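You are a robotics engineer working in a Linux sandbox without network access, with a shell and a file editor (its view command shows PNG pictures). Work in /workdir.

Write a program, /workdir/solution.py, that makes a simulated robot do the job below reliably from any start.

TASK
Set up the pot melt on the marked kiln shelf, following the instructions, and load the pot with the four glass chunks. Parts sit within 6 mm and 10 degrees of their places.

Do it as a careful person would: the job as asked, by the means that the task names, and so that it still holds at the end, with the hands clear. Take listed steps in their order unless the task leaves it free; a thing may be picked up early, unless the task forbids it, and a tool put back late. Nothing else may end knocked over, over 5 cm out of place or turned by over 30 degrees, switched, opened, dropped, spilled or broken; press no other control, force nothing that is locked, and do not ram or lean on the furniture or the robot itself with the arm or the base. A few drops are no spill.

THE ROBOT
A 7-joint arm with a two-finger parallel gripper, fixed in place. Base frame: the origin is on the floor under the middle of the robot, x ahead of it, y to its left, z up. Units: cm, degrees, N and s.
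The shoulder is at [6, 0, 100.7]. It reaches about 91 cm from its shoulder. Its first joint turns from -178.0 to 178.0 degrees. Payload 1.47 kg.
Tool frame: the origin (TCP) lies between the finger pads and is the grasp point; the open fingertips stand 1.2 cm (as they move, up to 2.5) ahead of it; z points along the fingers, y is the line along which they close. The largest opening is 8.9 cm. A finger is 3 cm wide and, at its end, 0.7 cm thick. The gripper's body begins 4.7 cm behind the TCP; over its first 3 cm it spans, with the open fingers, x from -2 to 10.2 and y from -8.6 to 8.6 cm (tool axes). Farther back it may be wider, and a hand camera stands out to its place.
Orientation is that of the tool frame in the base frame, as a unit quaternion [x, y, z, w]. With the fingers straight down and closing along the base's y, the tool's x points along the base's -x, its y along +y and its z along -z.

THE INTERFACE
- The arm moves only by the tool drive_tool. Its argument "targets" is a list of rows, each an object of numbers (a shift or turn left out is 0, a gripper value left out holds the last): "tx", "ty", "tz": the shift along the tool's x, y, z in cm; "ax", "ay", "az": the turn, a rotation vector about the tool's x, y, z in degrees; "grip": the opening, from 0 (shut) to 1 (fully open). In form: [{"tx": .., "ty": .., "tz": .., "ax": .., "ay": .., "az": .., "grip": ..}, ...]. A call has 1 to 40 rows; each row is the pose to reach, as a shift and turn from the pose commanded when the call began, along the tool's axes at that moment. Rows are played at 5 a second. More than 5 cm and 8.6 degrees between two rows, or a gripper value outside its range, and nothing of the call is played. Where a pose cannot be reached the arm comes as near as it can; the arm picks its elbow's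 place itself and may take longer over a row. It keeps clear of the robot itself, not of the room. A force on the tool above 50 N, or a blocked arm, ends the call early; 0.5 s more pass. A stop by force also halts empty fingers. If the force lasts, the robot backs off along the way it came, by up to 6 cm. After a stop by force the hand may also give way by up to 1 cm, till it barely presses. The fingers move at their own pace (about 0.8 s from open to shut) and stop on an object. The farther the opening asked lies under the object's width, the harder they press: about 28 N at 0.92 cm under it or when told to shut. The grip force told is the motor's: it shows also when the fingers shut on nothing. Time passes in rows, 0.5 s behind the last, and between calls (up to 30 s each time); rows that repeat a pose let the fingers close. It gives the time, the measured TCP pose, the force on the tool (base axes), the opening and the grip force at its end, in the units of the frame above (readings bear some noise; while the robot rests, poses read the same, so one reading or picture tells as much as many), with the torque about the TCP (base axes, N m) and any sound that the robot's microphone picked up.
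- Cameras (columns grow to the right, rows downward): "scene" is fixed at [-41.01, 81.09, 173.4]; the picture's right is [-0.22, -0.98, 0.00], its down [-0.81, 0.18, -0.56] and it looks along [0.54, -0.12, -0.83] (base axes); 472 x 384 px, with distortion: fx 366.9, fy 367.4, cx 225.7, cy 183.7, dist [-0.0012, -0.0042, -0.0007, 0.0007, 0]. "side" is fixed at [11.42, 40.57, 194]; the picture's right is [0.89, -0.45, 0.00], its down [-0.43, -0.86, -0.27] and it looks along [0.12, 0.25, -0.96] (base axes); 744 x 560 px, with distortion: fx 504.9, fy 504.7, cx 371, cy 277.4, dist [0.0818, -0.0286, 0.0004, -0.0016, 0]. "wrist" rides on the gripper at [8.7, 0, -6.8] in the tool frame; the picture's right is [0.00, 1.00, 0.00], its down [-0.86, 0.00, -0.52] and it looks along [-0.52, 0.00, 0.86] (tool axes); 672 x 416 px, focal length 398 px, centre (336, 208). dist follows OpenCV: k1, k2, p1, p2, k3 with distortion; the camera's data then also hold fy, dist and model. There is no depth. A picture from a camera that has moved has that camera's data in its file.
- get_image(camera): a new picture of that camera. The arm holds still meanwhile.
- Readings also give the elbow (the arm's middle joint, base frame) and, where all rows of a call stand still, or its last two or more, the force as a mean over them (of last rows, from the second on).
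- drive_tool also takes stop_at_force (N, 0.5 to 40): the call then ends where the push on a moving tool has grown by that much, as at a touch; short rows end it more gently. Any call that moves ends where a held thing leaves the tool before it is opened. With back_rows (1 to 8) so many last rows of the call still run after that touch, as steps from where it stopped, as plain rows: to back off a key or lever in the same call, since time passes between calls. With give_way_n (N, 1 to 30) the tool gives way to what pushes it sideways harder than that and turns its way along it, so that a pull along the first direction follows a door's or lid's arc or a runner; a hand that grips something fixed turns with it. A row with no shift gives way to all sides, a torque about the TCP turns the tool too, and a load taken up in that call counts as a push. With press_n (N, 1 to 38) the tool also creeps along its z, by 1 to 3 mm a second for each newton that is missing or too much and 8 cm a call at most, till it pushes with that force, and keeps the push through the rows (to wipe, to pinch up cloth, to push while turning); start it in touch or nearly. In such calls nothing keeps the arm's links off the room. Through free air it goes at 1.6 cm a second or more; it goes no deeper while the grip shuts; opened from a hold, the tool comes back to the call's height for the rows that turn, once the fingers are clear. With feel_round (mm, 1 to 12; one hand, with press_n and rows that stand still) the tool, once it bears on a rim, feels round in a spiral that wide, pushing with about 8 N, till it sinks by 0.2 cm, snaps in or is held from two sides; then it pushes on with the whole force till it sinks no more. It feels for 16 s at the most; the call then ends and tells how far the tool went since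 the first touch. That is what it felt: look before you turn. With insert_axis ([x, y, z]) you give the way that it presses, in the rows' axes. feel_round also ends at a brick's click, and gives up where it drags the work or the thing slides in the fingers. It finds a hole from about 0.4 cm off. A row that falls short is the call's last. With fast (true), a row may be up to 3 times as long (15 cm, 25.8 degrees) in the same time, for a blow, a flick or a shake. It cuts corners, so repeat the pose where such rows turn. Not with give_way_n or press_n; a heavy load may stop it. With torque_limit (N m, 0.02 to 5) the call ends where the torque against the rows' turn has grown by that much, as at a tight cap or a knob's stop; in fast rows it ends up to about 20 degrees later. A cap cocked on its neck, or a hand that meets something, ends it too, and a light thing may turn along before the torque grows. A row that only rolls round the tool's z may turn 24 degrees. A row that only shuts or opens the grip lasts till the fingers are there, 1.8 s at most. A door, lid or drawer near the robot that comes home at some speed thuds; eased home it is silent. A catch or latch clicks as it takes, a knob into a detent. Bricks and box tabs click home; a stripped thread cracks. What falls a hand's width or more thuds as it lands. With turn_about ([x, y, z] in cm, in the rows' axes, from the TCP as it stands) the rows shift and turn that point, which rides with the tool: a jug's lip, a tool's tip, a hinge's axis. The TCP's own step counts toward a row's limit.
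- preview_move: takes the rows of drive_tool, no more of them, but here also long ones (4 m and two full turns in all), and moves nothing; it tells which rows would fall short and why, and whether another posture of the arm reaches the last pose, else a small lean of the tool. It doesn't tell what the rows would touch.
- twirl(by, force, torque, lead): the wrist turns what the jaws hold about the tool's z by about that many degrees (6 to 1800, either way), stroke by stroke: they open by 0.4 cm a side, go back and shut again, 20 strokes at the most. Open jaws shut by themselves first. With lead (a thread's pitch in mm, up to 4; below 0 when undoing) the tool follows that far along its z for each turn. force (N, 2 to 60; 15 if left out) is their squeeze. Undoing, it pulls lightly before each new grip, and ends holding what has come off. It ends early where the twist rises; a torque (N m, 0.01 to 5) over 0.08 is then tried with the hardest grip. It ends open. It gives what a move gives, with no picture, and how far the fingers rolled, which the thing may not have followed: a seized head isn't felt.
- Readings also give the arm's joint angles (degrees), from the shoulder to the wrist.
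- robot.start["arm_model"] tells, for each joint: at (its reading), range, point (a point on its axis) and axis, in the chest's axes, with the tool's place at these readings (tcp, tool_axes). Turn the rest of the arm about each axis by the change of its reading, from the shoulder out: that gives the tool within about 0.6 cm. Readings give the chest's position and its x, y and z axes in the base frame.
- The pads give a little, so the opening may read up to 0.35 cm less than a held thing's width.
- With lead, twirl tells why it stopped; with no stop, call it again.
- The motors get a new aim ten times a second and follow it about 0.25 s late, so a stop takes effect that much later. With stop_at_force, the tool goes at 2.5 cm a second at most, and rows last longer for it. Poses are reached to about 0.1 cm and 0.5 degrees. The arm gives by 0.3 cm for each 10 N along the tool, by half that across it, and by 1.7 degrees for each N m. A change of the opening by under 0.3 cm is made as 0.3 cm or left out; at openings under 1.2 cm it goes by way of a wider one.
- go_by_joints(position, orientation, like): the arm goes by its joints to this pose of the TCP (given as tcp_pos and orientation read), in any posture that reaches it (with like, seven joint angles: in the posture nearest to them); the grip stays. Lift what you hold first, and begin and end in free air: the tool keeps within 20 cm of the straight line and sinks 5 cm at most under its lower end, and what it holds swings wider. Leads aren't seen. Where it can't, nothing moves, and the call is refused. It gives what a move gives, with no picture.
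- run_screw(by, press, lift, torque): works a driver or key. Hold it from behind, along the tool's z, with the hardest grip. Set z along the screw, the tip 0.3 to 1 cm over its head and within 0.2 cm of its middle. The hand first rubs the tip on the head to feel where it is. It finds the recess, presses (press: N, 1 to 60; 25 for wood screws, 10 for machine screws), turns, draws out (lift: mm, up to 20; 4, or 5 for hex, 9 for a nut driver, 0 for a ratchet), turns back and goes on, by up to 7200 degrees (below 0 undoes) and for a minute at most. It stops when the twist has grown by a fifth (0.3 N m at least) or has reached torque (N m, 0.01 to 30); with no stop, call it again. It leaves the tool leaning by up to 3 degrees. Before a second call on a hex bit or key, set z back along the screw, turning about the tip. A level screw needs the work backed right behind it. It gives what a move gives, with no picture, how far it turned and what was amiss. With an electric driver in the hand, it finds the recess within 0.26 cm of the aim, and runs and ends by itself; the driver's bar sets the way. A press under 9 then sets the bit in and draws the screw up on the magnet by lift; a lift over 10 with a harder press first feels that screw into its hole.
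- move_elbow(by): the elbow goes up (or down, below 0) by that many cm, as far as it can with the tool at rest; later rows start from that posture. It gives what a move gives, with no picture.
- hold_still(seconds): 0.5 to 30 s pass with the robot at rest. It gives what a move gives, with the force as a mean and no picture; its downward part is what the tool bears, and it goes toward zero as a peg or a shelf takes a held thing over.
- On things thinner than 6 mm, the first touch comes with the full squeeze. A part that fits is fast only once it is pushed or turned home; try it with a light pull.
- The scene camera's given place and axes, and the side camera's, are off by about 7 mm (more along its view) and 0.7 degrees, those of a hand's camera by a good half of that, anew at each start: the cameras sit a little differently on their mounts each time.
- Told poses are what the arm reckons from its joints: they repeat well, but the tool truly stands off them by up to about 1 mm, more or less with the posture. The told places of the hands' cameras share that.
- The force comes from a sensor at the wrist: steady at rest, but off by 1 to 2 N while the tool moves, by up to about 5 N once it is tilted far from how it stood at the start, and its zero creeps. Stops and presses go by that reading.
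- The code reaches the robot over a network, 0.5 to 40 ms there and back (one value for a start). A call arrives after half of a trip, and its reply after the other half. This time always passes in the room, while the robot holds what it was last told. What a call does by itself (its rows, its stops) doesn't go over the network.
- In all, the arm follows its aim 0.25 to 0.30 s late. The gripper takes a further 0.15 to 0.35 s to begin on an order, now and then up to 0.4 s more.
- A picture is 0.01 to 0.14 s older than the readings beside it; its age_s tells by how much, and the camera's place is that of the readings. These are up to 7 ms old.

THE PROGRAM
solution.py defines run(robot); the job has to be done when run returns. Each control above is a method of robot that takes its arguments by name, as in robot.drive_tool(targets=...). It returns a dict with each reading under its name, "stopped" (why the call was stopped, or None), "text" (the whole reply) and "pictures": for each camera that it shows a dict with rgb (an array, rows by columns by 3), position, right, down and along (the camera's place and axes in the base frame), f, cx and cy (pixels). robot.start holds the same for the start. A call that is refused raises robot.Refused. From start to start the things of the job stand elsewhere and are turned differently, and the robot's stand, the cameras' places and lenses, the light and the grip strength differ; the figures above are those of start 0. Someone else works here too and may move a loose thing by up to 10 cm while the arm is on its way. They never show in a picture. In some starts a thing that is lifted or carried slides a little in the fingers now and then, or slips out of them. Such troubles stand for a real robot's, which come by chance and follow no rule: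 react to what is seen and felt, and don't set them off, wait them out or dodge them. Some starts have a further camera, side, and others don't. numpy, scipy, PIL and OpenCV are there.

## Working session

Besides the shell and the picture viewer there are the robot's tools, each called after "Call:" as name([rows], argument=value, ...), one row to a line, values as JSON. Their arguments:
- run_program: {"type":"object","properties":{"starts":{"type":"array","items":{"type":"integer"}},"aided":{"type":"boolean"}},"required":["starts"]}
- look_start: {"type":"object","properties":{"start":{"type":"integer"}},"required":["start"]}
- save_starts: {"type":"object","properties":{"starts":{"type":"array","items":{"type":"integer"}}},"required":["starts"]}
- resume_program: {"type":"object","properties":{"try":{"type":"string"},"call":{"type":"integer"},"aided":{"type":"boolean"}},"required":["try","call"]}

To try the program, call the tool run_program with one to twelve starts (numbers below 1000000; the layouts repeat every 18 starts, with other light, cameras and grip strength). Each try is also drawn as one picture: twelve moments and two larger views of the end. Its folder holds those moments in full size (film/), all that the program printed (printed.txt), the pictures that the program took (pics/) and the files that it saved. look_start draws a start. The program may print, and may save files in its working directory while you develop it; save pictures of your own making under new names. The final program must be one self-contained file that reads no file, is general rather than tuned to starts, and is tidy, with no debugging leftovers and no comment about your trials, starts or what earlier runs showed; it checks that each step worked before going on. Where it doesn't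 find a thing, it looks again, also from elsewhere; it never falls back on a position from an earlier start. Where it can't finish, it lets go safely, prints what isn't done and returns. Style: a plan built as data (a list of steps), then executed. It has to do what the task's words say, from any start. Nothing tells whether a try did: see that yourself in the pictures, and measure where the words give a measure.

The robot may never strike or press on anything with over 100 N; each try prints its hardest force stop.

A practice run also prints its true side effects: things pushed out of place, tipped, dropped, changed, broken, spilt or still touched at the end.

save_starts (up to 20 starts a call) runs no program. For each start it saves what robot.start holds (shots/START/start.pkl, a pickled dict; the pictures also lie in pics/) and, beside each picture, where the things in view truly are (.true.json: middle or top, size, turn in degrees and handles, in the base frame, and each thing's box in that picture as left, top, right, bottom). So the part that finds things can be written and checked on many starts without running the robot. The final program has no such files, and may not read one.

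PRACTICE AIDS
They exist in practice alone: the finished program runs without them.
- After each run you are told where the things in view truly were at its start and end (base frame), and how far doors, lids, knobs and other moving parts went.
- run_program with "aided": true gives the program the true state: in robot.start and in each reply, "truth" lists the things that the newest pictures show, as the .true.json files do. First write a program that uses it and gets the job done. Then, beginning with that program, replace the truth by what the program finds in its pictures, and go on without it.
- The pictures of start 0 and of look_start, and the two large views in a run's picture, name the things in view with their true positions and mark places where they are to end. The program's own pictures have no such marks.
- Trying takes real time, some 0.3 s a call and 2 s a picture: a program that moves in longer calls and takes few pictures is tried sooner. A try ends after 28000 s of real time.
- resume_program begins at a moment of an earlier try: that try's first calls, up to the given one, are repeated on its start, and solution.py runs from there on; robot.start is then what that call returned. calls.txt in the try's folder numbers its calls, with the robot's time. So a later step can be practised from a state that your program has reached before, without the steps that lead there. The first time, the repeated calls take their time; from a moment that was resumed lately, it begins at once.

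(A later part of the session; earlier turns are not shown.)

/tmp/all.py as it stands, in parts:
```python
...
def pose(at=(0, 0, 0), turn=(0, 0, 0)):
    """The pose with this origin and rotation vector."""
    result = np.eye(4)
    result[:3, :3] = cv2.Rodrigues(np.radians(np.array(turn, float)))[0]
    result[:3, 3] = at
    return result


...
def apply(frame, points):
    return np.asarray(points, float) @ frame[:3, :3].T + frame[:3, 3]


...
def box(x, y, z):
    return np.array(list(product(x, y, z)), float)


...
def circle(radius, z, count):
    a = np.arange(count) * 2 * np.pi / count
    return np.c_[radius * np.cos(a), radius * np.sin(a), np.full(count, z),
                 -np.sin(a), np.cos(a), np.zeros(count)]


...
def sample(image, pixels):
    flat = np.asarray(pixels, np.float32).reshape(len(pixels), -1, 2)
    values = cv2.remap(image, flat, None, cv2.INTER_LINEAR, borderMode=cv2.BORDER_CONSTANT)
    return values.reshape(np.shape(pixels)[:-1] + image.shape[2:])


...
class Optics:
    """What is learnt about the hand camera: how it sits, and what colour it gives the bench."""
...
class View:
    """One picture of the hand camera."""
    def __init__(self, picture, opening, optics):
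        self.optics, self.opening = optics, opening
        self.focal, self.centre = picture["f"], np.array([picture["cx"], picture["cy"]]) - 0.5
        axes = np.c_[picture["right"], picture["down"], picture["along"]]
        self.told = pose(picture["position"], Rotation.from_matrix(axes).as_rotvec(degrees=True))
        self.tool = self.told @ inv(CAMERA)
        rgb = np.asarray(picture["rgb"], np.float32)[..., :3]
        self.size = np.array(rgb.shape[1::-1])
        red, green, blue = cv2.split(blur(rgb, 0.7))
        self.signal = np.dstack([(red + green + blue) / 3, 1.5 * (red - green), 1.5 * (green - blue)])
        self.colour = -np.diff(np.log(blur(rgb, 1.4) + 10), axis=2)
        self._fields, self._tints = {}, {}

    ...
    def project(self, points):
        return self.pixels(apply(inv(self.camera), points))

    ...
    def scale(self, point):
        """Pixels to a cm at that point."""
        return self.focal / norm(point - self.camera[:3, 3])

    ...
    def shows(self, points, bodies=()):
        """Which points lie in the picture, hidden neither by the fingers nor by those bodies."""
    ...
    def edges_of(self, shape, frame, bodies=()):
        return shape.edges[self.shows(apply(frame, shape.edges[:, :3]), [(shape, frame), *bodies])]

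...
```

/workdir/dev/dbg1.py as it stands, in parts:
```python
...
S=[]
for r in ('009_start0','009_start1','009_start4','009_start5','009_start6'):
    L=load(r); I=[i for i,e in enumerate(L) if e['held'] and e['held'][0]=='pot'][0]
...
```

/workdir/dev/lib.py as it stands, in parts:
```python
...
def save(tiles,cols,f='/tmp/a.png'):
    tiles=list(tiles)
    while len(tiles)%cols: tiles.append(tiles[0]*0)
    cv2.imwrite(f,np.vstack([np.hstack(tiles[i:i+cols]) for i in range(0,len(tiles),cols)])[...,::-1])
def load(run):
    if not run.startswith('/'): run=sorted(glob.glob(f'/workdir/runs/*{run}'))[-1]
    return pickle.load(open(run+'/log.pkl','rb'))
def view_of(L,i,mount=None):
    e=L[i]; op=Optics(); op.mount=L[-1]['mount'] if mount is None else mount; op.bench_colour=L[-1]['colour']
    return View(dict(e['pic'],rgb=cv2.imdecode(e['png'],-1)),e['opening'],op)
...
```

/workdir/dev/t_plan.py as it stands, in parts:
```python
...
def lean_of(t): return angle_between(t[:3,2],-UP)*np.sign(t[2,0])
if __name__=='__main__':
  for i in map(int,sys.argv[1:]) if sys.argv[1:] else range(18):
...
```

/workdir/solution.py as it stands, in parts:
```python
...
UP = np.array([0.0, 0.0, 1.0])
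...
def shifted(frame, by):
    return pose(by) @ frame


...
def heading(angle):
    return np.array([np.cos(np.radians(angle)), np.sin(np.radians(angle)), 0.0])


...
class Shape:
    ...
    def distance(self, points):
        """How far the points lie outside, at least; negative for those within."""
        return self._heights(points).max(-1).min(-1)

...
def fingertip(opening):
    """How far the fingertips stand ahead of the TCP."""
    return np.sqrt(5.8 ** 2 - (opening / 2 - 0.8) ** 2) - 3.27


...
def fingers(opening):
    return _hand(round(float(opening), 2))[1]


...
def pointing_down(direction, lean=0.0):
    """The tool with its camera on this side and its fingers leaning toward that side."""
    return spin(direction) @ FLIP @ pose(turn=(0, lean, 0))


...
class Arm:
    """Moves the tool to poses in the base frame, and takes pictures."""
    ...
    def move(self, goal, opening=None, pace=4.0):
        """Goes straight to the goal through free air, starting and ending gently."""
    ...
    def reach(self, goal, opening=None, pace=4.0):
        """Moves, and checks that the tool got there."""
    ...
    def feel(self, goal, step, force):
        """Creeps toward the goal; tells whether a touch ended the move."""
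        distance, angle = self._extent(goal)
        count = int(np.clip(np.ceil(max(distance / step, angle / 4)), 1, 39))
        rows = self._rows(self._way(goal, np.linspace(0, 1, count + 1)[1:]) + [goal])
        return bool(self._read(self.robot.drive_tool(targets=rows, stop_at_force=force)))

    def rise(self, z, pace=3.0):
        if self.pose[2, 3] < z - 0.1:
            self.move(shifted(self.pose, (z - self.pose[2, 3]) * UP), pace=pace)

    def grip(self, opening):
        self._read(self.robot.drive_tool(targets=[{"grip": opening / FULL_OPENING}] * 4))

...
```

View /tmp/a.png

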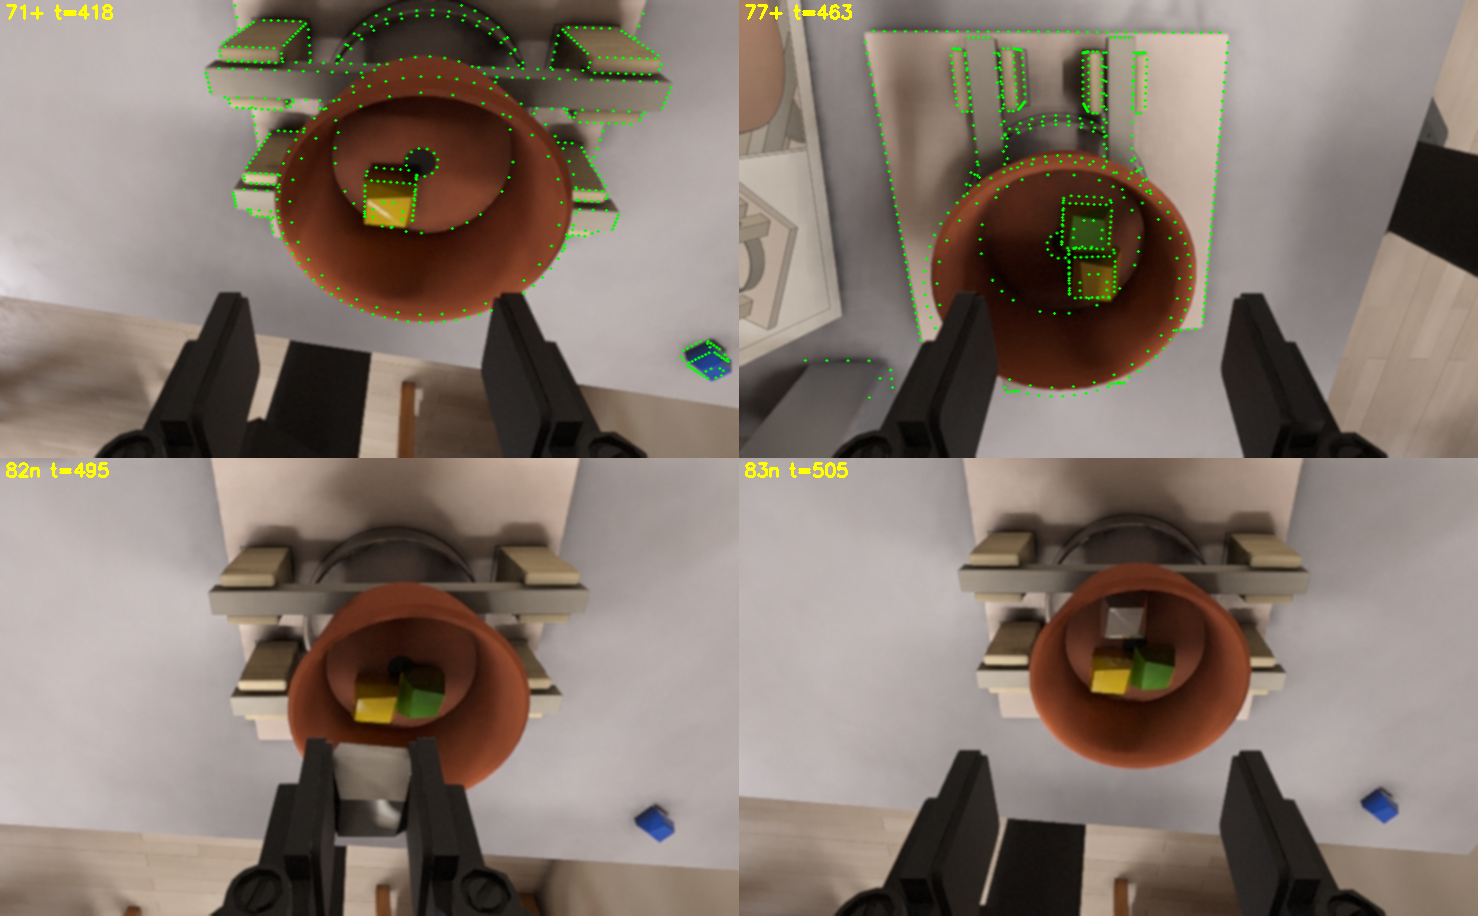

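View /workdir/runs/010_start7/film.png

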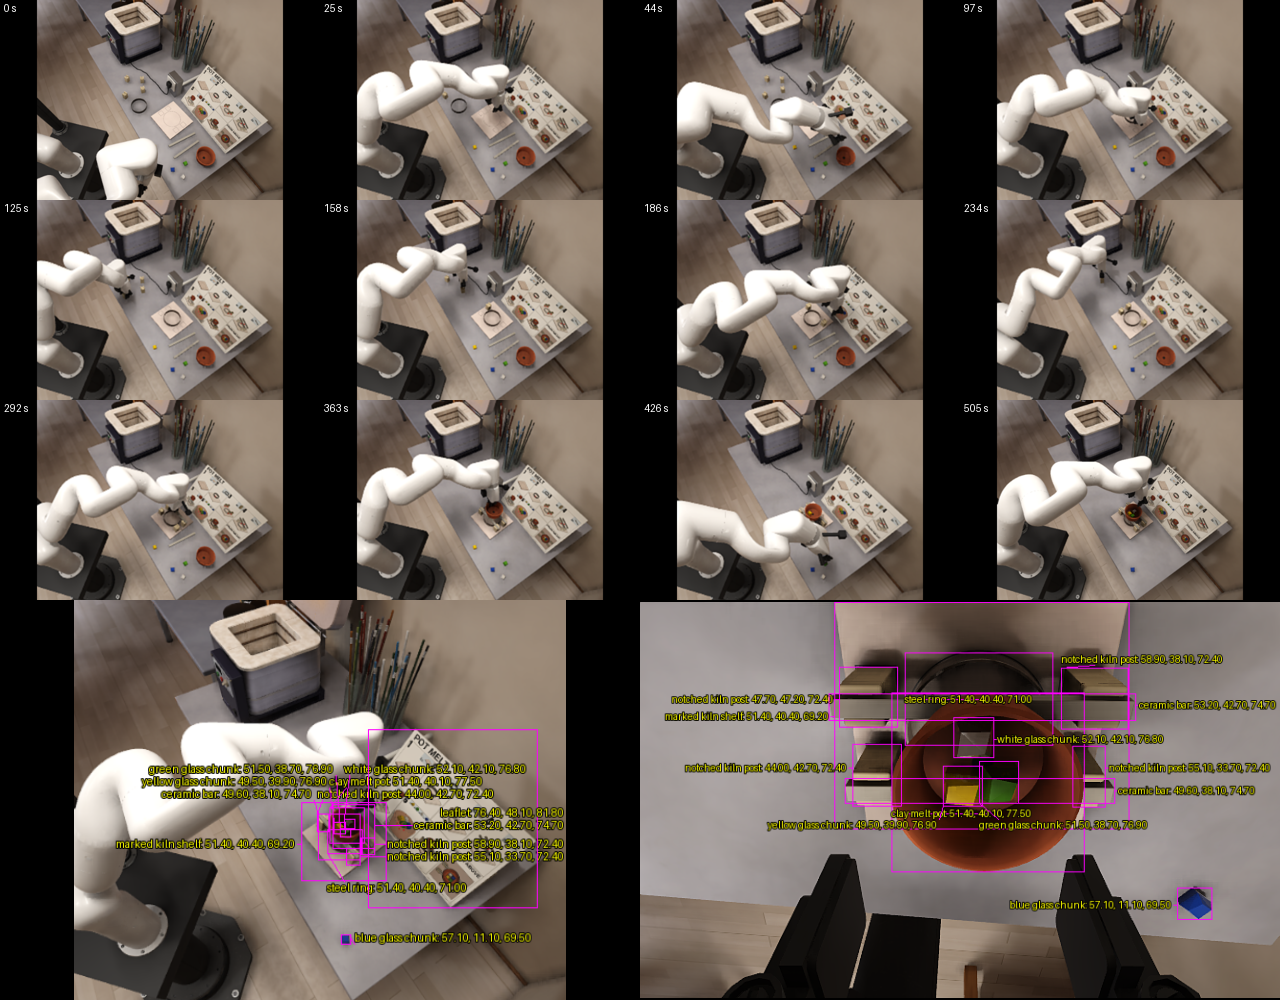

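```bash
cd /workdir/dev && cat > crop.py <<'EOF'
from lib import *
def crop(view,point,half=2.2,out=240,gamma=0.6,bodies=()):
    u=view.project(np.array([point]))[0]; h=half*view.scale(np.array(point)); k=out/(2*h)
    s=view.signal; g=s[...,0]+(s[...,2]-s[...,1])/4.5
    rgb=np.dstack([g+s[...,1]/1.5,g,g-s[...,2]/1.5]).clip(0,255)
    M=np.array([[k,0,out/2-k*u[0]],[0,k,out/2-k*u[1]]])
    im=cv2.warpAffine((255*(rgb/255)**gamma).astype(np.uint8),M,(out,out),flags=cv2.INTER_CUBIC)
    for i,(shape,frame) in enumerate(bodies):
        e=view.edges_of(shape,frame,[])
        for p in view.project(apply(frame,e[:,:3])): cv2.circle(im,tuple(np.round((M@np.r_[p,1])*8).astype(int)),9,(255,0,255),-1,cv2.LINE_AA,3)
    return im
if __name__=='__main__':
    tiles=[]
    for run in ['010_start7','010_start8','009_start5','009_start4']:
        L=load(run)
        for col in ('yellow','green','white','blue'):
            c=[]
            for i,e in enumerate(L):
                if e['held']: continue
                for t in e['truth']:
                    if col in t['name'] and t['centre'][2]<70:
                        v=View(dict(e['pic'],rgb=np.zeros((416,672,3))),e['opening'],Optics()) if 0 else None
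                        d=norm(np.array(e['pic']['position'])-t['centre']); c.append((d,i,t))
            c.sort(key=lambda x:x[0]); n=0
            for d,i,t in c:
                v=view_of(L,i)
                if v.shows(apply(pose(t['centre']),box((-1.5,1.5),(-1.5,1.5),(0,)))).all() or d<15:
                    im=crop(v,t['centre'],out=180); cv2.putText(im,'%s %.0f %s'%(run[-1],d,t['size']),(2,12),0,.4,(255,0,0),1); tiles.append(im); n+=1
                    if n==2: break
            tiles+=[np.zeros((180,180,3),np.uint8)]*(2-n)
    save(tiles,8)
EOF
python3 crop.py; python3 - <<'EOF'
import pickle
for i in range(0,18,3):
    T=pickle.load(open(f'/workdir/shots/{i}/T.pkl','rb'))
    print([(t['name'][:3],t['size'],t['centre'][2]) for t in T if 'chunk' in t['name']])
print(T[0])
EOF
```

```text
[('blu', [2.3, 2.2, 2.0], 69.5), ('whi', [2.2, 2.3, 1.9], 69.4), ('gre', [2.2, 2.2, 2.1], 69.5), ('yel', [2.2, 2.2, 1.9], 69.5)]
[('blu', [2.3, 2.2, 2.0], 69.5), ('whi', [2.2, 2.3, 1.9], 69.4), ('gre', [2.2, 2.2, 2.1], 69.5), ('yel', [2.2, 2.2, 1.9], 69.5)]
[('blu', [2.3, 2.2, 2.0], 69.5), ('whi', [2.2, 2.3, 1.9], 69.4), ('gre', [2.2, 2.2, 2.1], 69.5), ('yel', [2.2, 2.2, 1.9], 69.5)]
[('blu', [2.3, 2.2, 2.0], 69.5), ('whi', [2.2, 2.3, 1.9], 69.4), ('gre', [2.2, 2.2, 2.1], 69.5), ('yel', [2.2, 2.2, 1.9], 69.5)]
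[('blu', [2.3, 2.2, 2.0], 69.5), ('whi', [2.2, 2.3, 1.9], 69.4), ('gre', [2.2, 2.2, 2.1], 69.5), ('yel', [2.2, 2.2, 1.9], 69.5)]
[('blu', [2.3, 2.2, 2.0], 69.5), ('whi', [2.2, 2.3, 1.9], 69.4), ('gre', [2.2, 2.2, 2.1], 69.5), ('yel', [2.2, 2.2, 1.9], 69.5)]
{'name': 'marked kiln shelf', 'centre': [48.1, 37.5, 69.2], 'size': [19.0, 19.0, 1.4], 'yaw': -143.0, 'tilt': 0, 'foot_top_z': [68.5, 69.9], 'box': [186, 172, 274, 246]}
```

View /tmp/a.png

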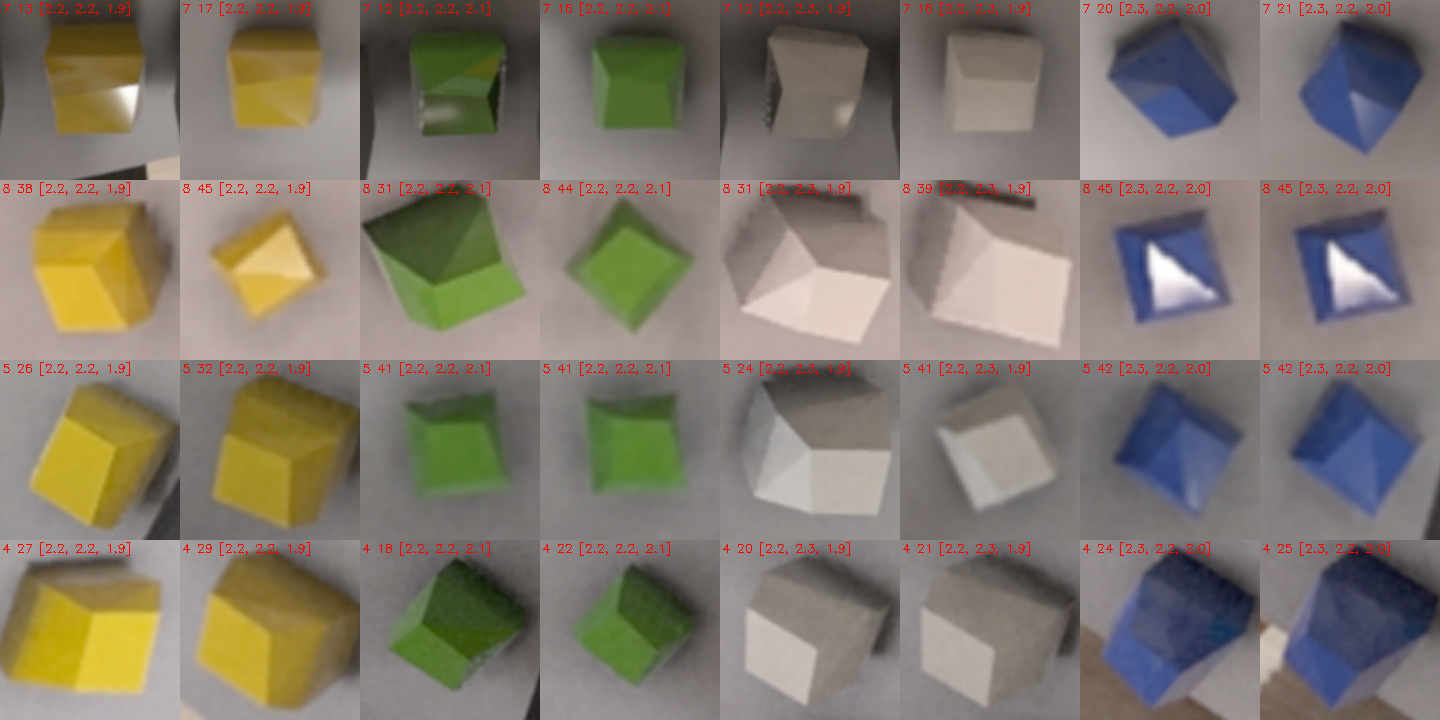

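```bash
cd /workdir/dev && python3 - <<'EOF'
from lib import *
L=load('010_start7')
for i in range(64,len(L)):
    print(i,[(t['name'][:5],t['centre'],t['yaw'],t['tilt']) for t in L[i]['truth'] if ('pot' in t['name'] or 'chunk' in t['name'] ) and t['centre'][2]>72])
v=view_of(L,83)
for n,p in (('white',(52.1,42.1,77.6)),('yellow',(49.5,39.9,77.6)),('green',(51.5,38.7,77.6)),('floor',(53.5,40.3,75.9)),('hole',(51.4,40.1,75.9))):
    u=v.project(np.array(p)+(0.18,0,0)+box((-.4,0,.4),(-.4,0,.4),(0,)))
    c=sample(v.colour,u)-v.optics.bench_colour
    print(n,c[:,0].round(2),(c[:,1]-c[:,0]).round(2),sample(v.signal,u)[:,0].round())
EOF
sed -n '/^18[0-9]/p;/^19[0-9]/p' ../runs/010_start7/calls.txt | cut -c1-160
```

```text
64 [('clay ', [51.4, 40.4, 78.7], -79.0, 0)]
65 [('clay ', [51.4, 40.4, 77.5], -79.0, 0)]
66 [('clay ', [51.4, 40.4, 77.5], -79.0, 0)]
67 [('clay ', [51.4, 40.4, 77.5], -79.0, 0)]
68 [('clay ', [51.4, 40.4, 77.5], -79.0, 0)]
69 [('clay ', [51.4, 40.4, 77.5], -79.0, 0), ('yello', [45.1, 20.4, 72.5], 28.0, 0)]
70 [('clay ', [51.4, 40.4, 77.5], -79.0, 0), ('yello', [49.7, 40.1, 82.6], 51.0, 8)]
71 [('clay ', [51.3, 40.4, 77.5], -79.0, 0), ('yello', [49.6, 40.1, 76.9], 50.0, 0)]
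72 [('clay ', [51.3, 40.4, 77.5], -79.0, 0), ('yello', [49.6, 40.1, 76.9], 50.0, 0)]
73 [('clay ', [51.3, 40.4, 77.5], -79.0, 0), ('yello', [49.6, 40.1, 76.9], 50.0, 0)]
74 [('clay ', [51.3, 40.4, 77.5], -79.0, 0), ('yello', [49.6, 40.1, 76.9], 50.0, 0)]
75 [('clay ', [51.3, 40.4, 77.5], -79.0, 0), ('green', [63.3, 15.8, 72.8], -49.0, 2), ('yello', [49.6, 40.1, 76.9], 50.0, 0)]
76 [('clay ', [51.3, 40.4, 77.5], -79.0, 0), ('green', [51.5, 38.9, 83.5], -129.0, 9), ('yello', [49.6, 40.1, 76.9], 50.0, 0)]
77 [('clay ', [51.4, 40.1, 77.5], -83.0, 0), ('green', [51.5, 38.7, 76.9], -133.0, 0), ('yello', [49.5, 39.9, 76.9], 46.0, 0)]
78 [('clay ', [51.4, 40.1, 77.5], -83.0, 0), ('green', [51.5, 38.7, 76.9], -133.0, 0), ('yello', [49.5, 39.9, 76.9], 46.0, 0)]
79 [('clay ', [51.4, 40.1, 77.5], -83.0, 0), ('green', [51.5, 38.7, 76.9], -133.0, 0), ('yello', [49.5, 39.9, 76.9], 46.0, 0)]
80 [('clay ', [51.4, 40.1, 77.5], -83.0, 0), ('green', [51.5, 38.7, 76.9], -133.0, 0), ('yello', [49.5, 39.9, 76.9], 46.0, 0)]
81 [('clay ', [51.4, 40.1, 77.5], -83.0, 0), ('white', [63.1, 8.7, 72.5], -20.0, 4), ('green', [51.5, 38.7, 76.9], -133.0, 0), ('yello', [49.5, 39.9, 76.9], 46.0, 0)]
82 [('clay ', [51.4, 40.1, 77.5], -83.0, 0), ('white', [51.2, 42.4, 86.3], 52.0, 4), ('green', [51.5, 38.7, 76.9], -133.0, 0), ('yello', [49.5, 39.9, 76.9], 46.0, 0)]
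83 [('clay ', [51.4, 40.1, 77.5], -83.0, 0), ('white', [52.1, 42.1, 76.8], 50.0, 0), ('green', [51.5, 38.7, 76.9], -133.0, 0), ('yello', [49.5, 39.9, 76.9], 46.0, 0)]
white [0.1  0.1  0.1  0.1  0.09 0.08 0.12 0.12 0.13] [ 0.02  0.01  0.01  0.01  0.01  0.01  0.   -0.01  0.01] [69. 72. 72. 71. 76. 78. 63. 61. 44.]
yellow [0.17 0.17 0.18 0.19 0.19 0.2  0.19 0.2  0.23] [1.28 1.23 1.2  1.47 1.39 1.3  1.49 1.35 1.26] [116. 114. 109. 109. 107. 101. 106. 102.  68.]
green [-0.54 -0.49 -0.44 -0.53 -0.49 -0.46 -0.5  -0.48 -0.39] [1.74 1.51 1.52 1.68 1.53 1.41 1.64 1.52 1.31] [56. 58. 45. 50. 49. 46. 43. 43. 34.]
floor [0.56 0.55 0.54 0.56 0.59 0.57 0.61 0.61 0.58] [-0.27 -0.26 -0.3  -0.24 -0.29 -0.33 -0.27 -0.29 -0.28] [17. 15. 11. 19. 17. 13. 20. 18. 15.]
hole [-0.06  0.    0.21  0.   -0.01  0.13  0.21  0.05  0.11] [ 0.66  0.03 -0.02  0.34  0.12  0.11 -0.06  0.25  0.06] [ 8.  4.  7.  3.  4. 44.  2. 23. 55.]
180 301.7 s drive_tool
181 301.7 s get_image
182 303.5 s drive_tool
183 307.5 s drive_tool
184 307.5 s get_image
185 307.9 s preview_move
186 310.2 s drive_tool
187 311.4 s drive_tool
188 311.5 s get_image
189 312.7 s drive_tool
190 315.3 s drive_tool
191 315.3 s get_image
192 317.4 s drive_tool
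193 319.2 s drive_tool
194 319.2 s get_image
195 320.9 s drive_tool
196 325.1 s drive_tool
197 326.3 s drive_tool
198 326.4 s get_image
199 327.9 s drive_tool
```

View /workdir/start0/pics/000_side.png

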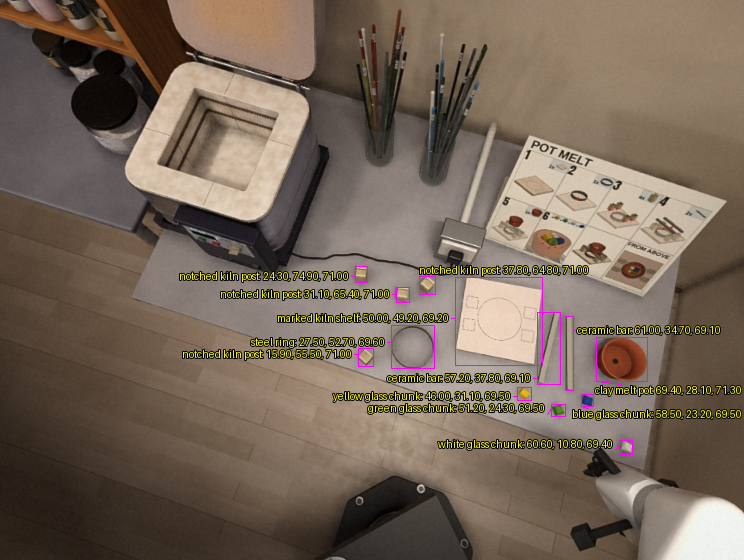

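```bash
cd /workdir && grep -n "379\.\|378\." runs/010_start7/calls.txt | head; cat > dev/exp_pot.py <<'EOF'

def run(robot):
    arm = Arm(robot)
    def pot():
        r = robot.get_image(camera="wrist")
        t = [t for t in r['truth'] if 'pot' in t['name']][0]
        return np.array(t['centre']), t['tilt']
    c, _ = pot(); c0 = c.copy(); X = heading(-39.1); floor = 75.9
    for opening, theta, tips in [(1.3, 90, (0.3, 1.2, 2.2, 3.2)), (1.3, 50, (0.3, 1.2, 2.2)), (2.7, 0, (0.3, 1.2, 2.2, 3.2)), (2.7, 35, (0.3, 1.2, 2.2, 3.2)), (2.7, 60, (0.3, 1.2, 2.2, 3.2))]:
        for tip in tips:
            s = -1 if (c - c0) @ X > 0 else 1
            d = -39.1 + 90 - theta
            base = shifted(pointing_down(d), np.r_[c[:2] + (0.18, 0), floor + tip + fingertip(opening)])
            arm.rise(86); arm.reach(shifted(base, (86 - base[2, 3]) * UP), opening); arm.grip(opening); arm.reach(base, pace=1.0)
            local = np.radians(theta); dirn = np.array([np.sin(local), np.cos(local), 0])
            # model's limit
            m = 0
            pts = np.vstack([circle(3.73 + .186 * z, z, 120)[:, :3] for z in np.arange(0, 4.41, .2)]) + np.r_[base[:2, 3], floor]
            while fingers(opening).distance(apply(inv(shifted(base, s * m * X)), pts)).min() > 0: m += 0.05
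            arm.feel(shifted(base, s * (m + 0.5) * X), 0.15, 15)
            c, tilt = pot(); off = arm.pose[:3, 3] - (0.18, 0, 0) - c
            print(opening, 'theta', theta, 'tip', tip, 'model %.2f' % m, 'got %.2f %.2f' % (s * off @ X, off @ np.cross(UP, X)), 'tilt', tilt, 'z', c[2], 'open', arm.opening)
            arm.move(shifted(arm.pose, -s * 0.6 * X), pace=1)
EOF
cat src/*.py dev/exp_pot.py > solution.py
```

```text
234:234 379.1 s drive_tool
235:235 379.1 s get_image
```

Call:
resume_program(try="010_start7", call=235, aided=true)

```text
start 7: the program ran to its end; ended at 611 s after 133 calls; force stops 0; side effects: none; picture: runs/011_start7/film.png
truly, at the start (base frame, cm): marked kiln shelf middle [51.4, 40.4, 69.2], turned -39.0 degrees; steel ring middle [28.5, 44.9, 69.6], turned -38.0 degrees; notched kiln post middle [17.5, 49.6, 71.0], turned -22.0 degrees; notched kiln post middle [14.1, 63.8, 71.0], turned -21.0 degrees; notched kiln post middle [27.7, 57.1, 71.0], turned -60.0 degrees; notched kiln post middle [24.8, 65.6, 71.0], turned -69.0 degrees; ceramic bar middle [59.6, 28.8, 69.1], turned 40.0 degrees; ceramic bar middle [62.9, 23.8, 69.1], turned 47.0 degrees; clay melt pot middle [72.8, 21.1, 71.3], turned -54.0 degrees; blue glass chunk middle [57.1, 11.1, 69.5], turned -76.0 degrees; white glass chunk middle [63.1, 8.8, 69.4], turned -28.0 degrees; green glass chunk middle [63.3, 15.8, 69.5], turned -46.0 degrees; yellow glass chunk middle [45.0, 20.5, 69.5], turned 30.0 degrees
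truly, at the end (base frame, cm): marked kiln shelf middle [51.4, 40.4, 69.2], turned -39.0 degrees; steel ring middle [51.4, 40.4, 71.0], turned -63.0 degrees; notched kiln post middle [47.7, 47.2, 72.4], turned -39.0 degrees; notched kiln post middle [44.0, 42.7, 72.4], turned -39.0 degrees; notched kiln post middle [58.9, 38.1, 72.4], turned -39.0 degrees; notched kiln post middle [55.1, 33.7, 72.4], turned -39.0 degrees; ceramic bar middle [49.6, 38.1, 74.7], turned -39.0 degrees; ceramic bar middle [53.2, 42.7, 74.7], turned -39.0 degrees; clay melt pot middle [51.4, 40.7, 77.5], turned -72.0 degrees; blue glass chunk middle [57.1, 11.1, 69.5], turned -76.0 degrees; white glass chunk middle [63.1, 8.8, 69.4], turned -28.0 degrees; green glass chunk middle [63.3, 15.8, 69.5], turned -46.0 degrees; yellow glass chunk middle [45.0, 20.5, 69.5], turned 30.0 degrees; glass kiln plug middle [45.9, 59.8, 79.5], turned -45.0 degrees; leaflet middle [76.4, 48.1, 81.8], turned -45.0 degrees; glass kiln cord middle [29.8, 69.2, 69.7]
truly, parts that move: program dial turns from 0 (shut) to 240 (open) degrees: 0 at the start, 0 to 0 on the way, 0 at the end; kiln power switch turns from 0 (shut) to 24 (open) degrees: 0 at the start, 0 to 0 on the way, 0 at the end
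1.3 theta 90 tip 0.3 model 2.00 got 1.95 -0.07 tilt 0 z 77.5 open 1.33
1.3 theta 90 tip 1.2 model 2.20 got 2.21 -0.02 tilt 0 z 77.5 open 1.33
1.3 theta 90 tip 2.2 model 2.35 got 2.37 -0.02 tilt 0 z 77.5 open 1.33
1.3 theta 90 tip 3.2 model 2.55 got 2.44 -0.05 tilt 0 z 77.5 open 1.33
1.3 theta 50 tip 0.3 model 1.35 got 1.69 0.00 tilt 0 z 77.5 open 1.28
1.3 theta 50 tip 1.2 model 1.90 got 1.92 -0.03 tilt 0 z 77.5 open 1.28
1.3 theta 50 tip 2.2 model 2.10 got 1.94 0.04 tilt 0 z 77.5 open 1.33
2.7 theta 0 tip 0.3 model 0.75 got 1.11 0.04 tilt 0 z 77.5 open 2.69
2.7 theta 0 tip 1.2 model 1.35 got 1.34 -0.03 tilt 0 z 77.5 open 2.69
2.7 theta 0 tip 2.2 model 1.55 got 1.37 0.03 tilt 0 z 77.5 open 2.72
2.7 theta 0 tip 3.2 model 1.70 got 1.58 -0.04 tilt 0 z 77.5 open 2.69
2.7 theta 35 tip 0.3 model 0.70 got 1.15 0.01 tilt 0 z 77.5 open 2.72
2.7 theta 35 tip 1.2 model 1.35 got 1.35 -0.04 tilt 0 z 77.5 open 2.69
2.7 theta 35 tip 2.2 model 1.55 got 1.45 -0.01 tilt 0 z 77.5 open 2.69
2.7 theta 35 tip 3.2 model 1.75 got 1.68 0.09 tilt 0 z 77.5 open 2.72
2.7 theta 60 tip 0.3 model 0.85 got 1.33 -0.01 tilt 0 z 77.5 open 2.72
2.7 theta 60 tip 1.2 model 1.50 got 1.56 -0.12 tilt 0 z 77.5 open 2.72
2.7 theta 60 tip 2.2 model 1.75 got 1.75 0.25 tilt 0 z 77.5 open 2.72
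2.7 theta 60 tip 3.2 model 1.90 got 1.87 -0.16 tilt 0 z 77.5 open 2.72
```

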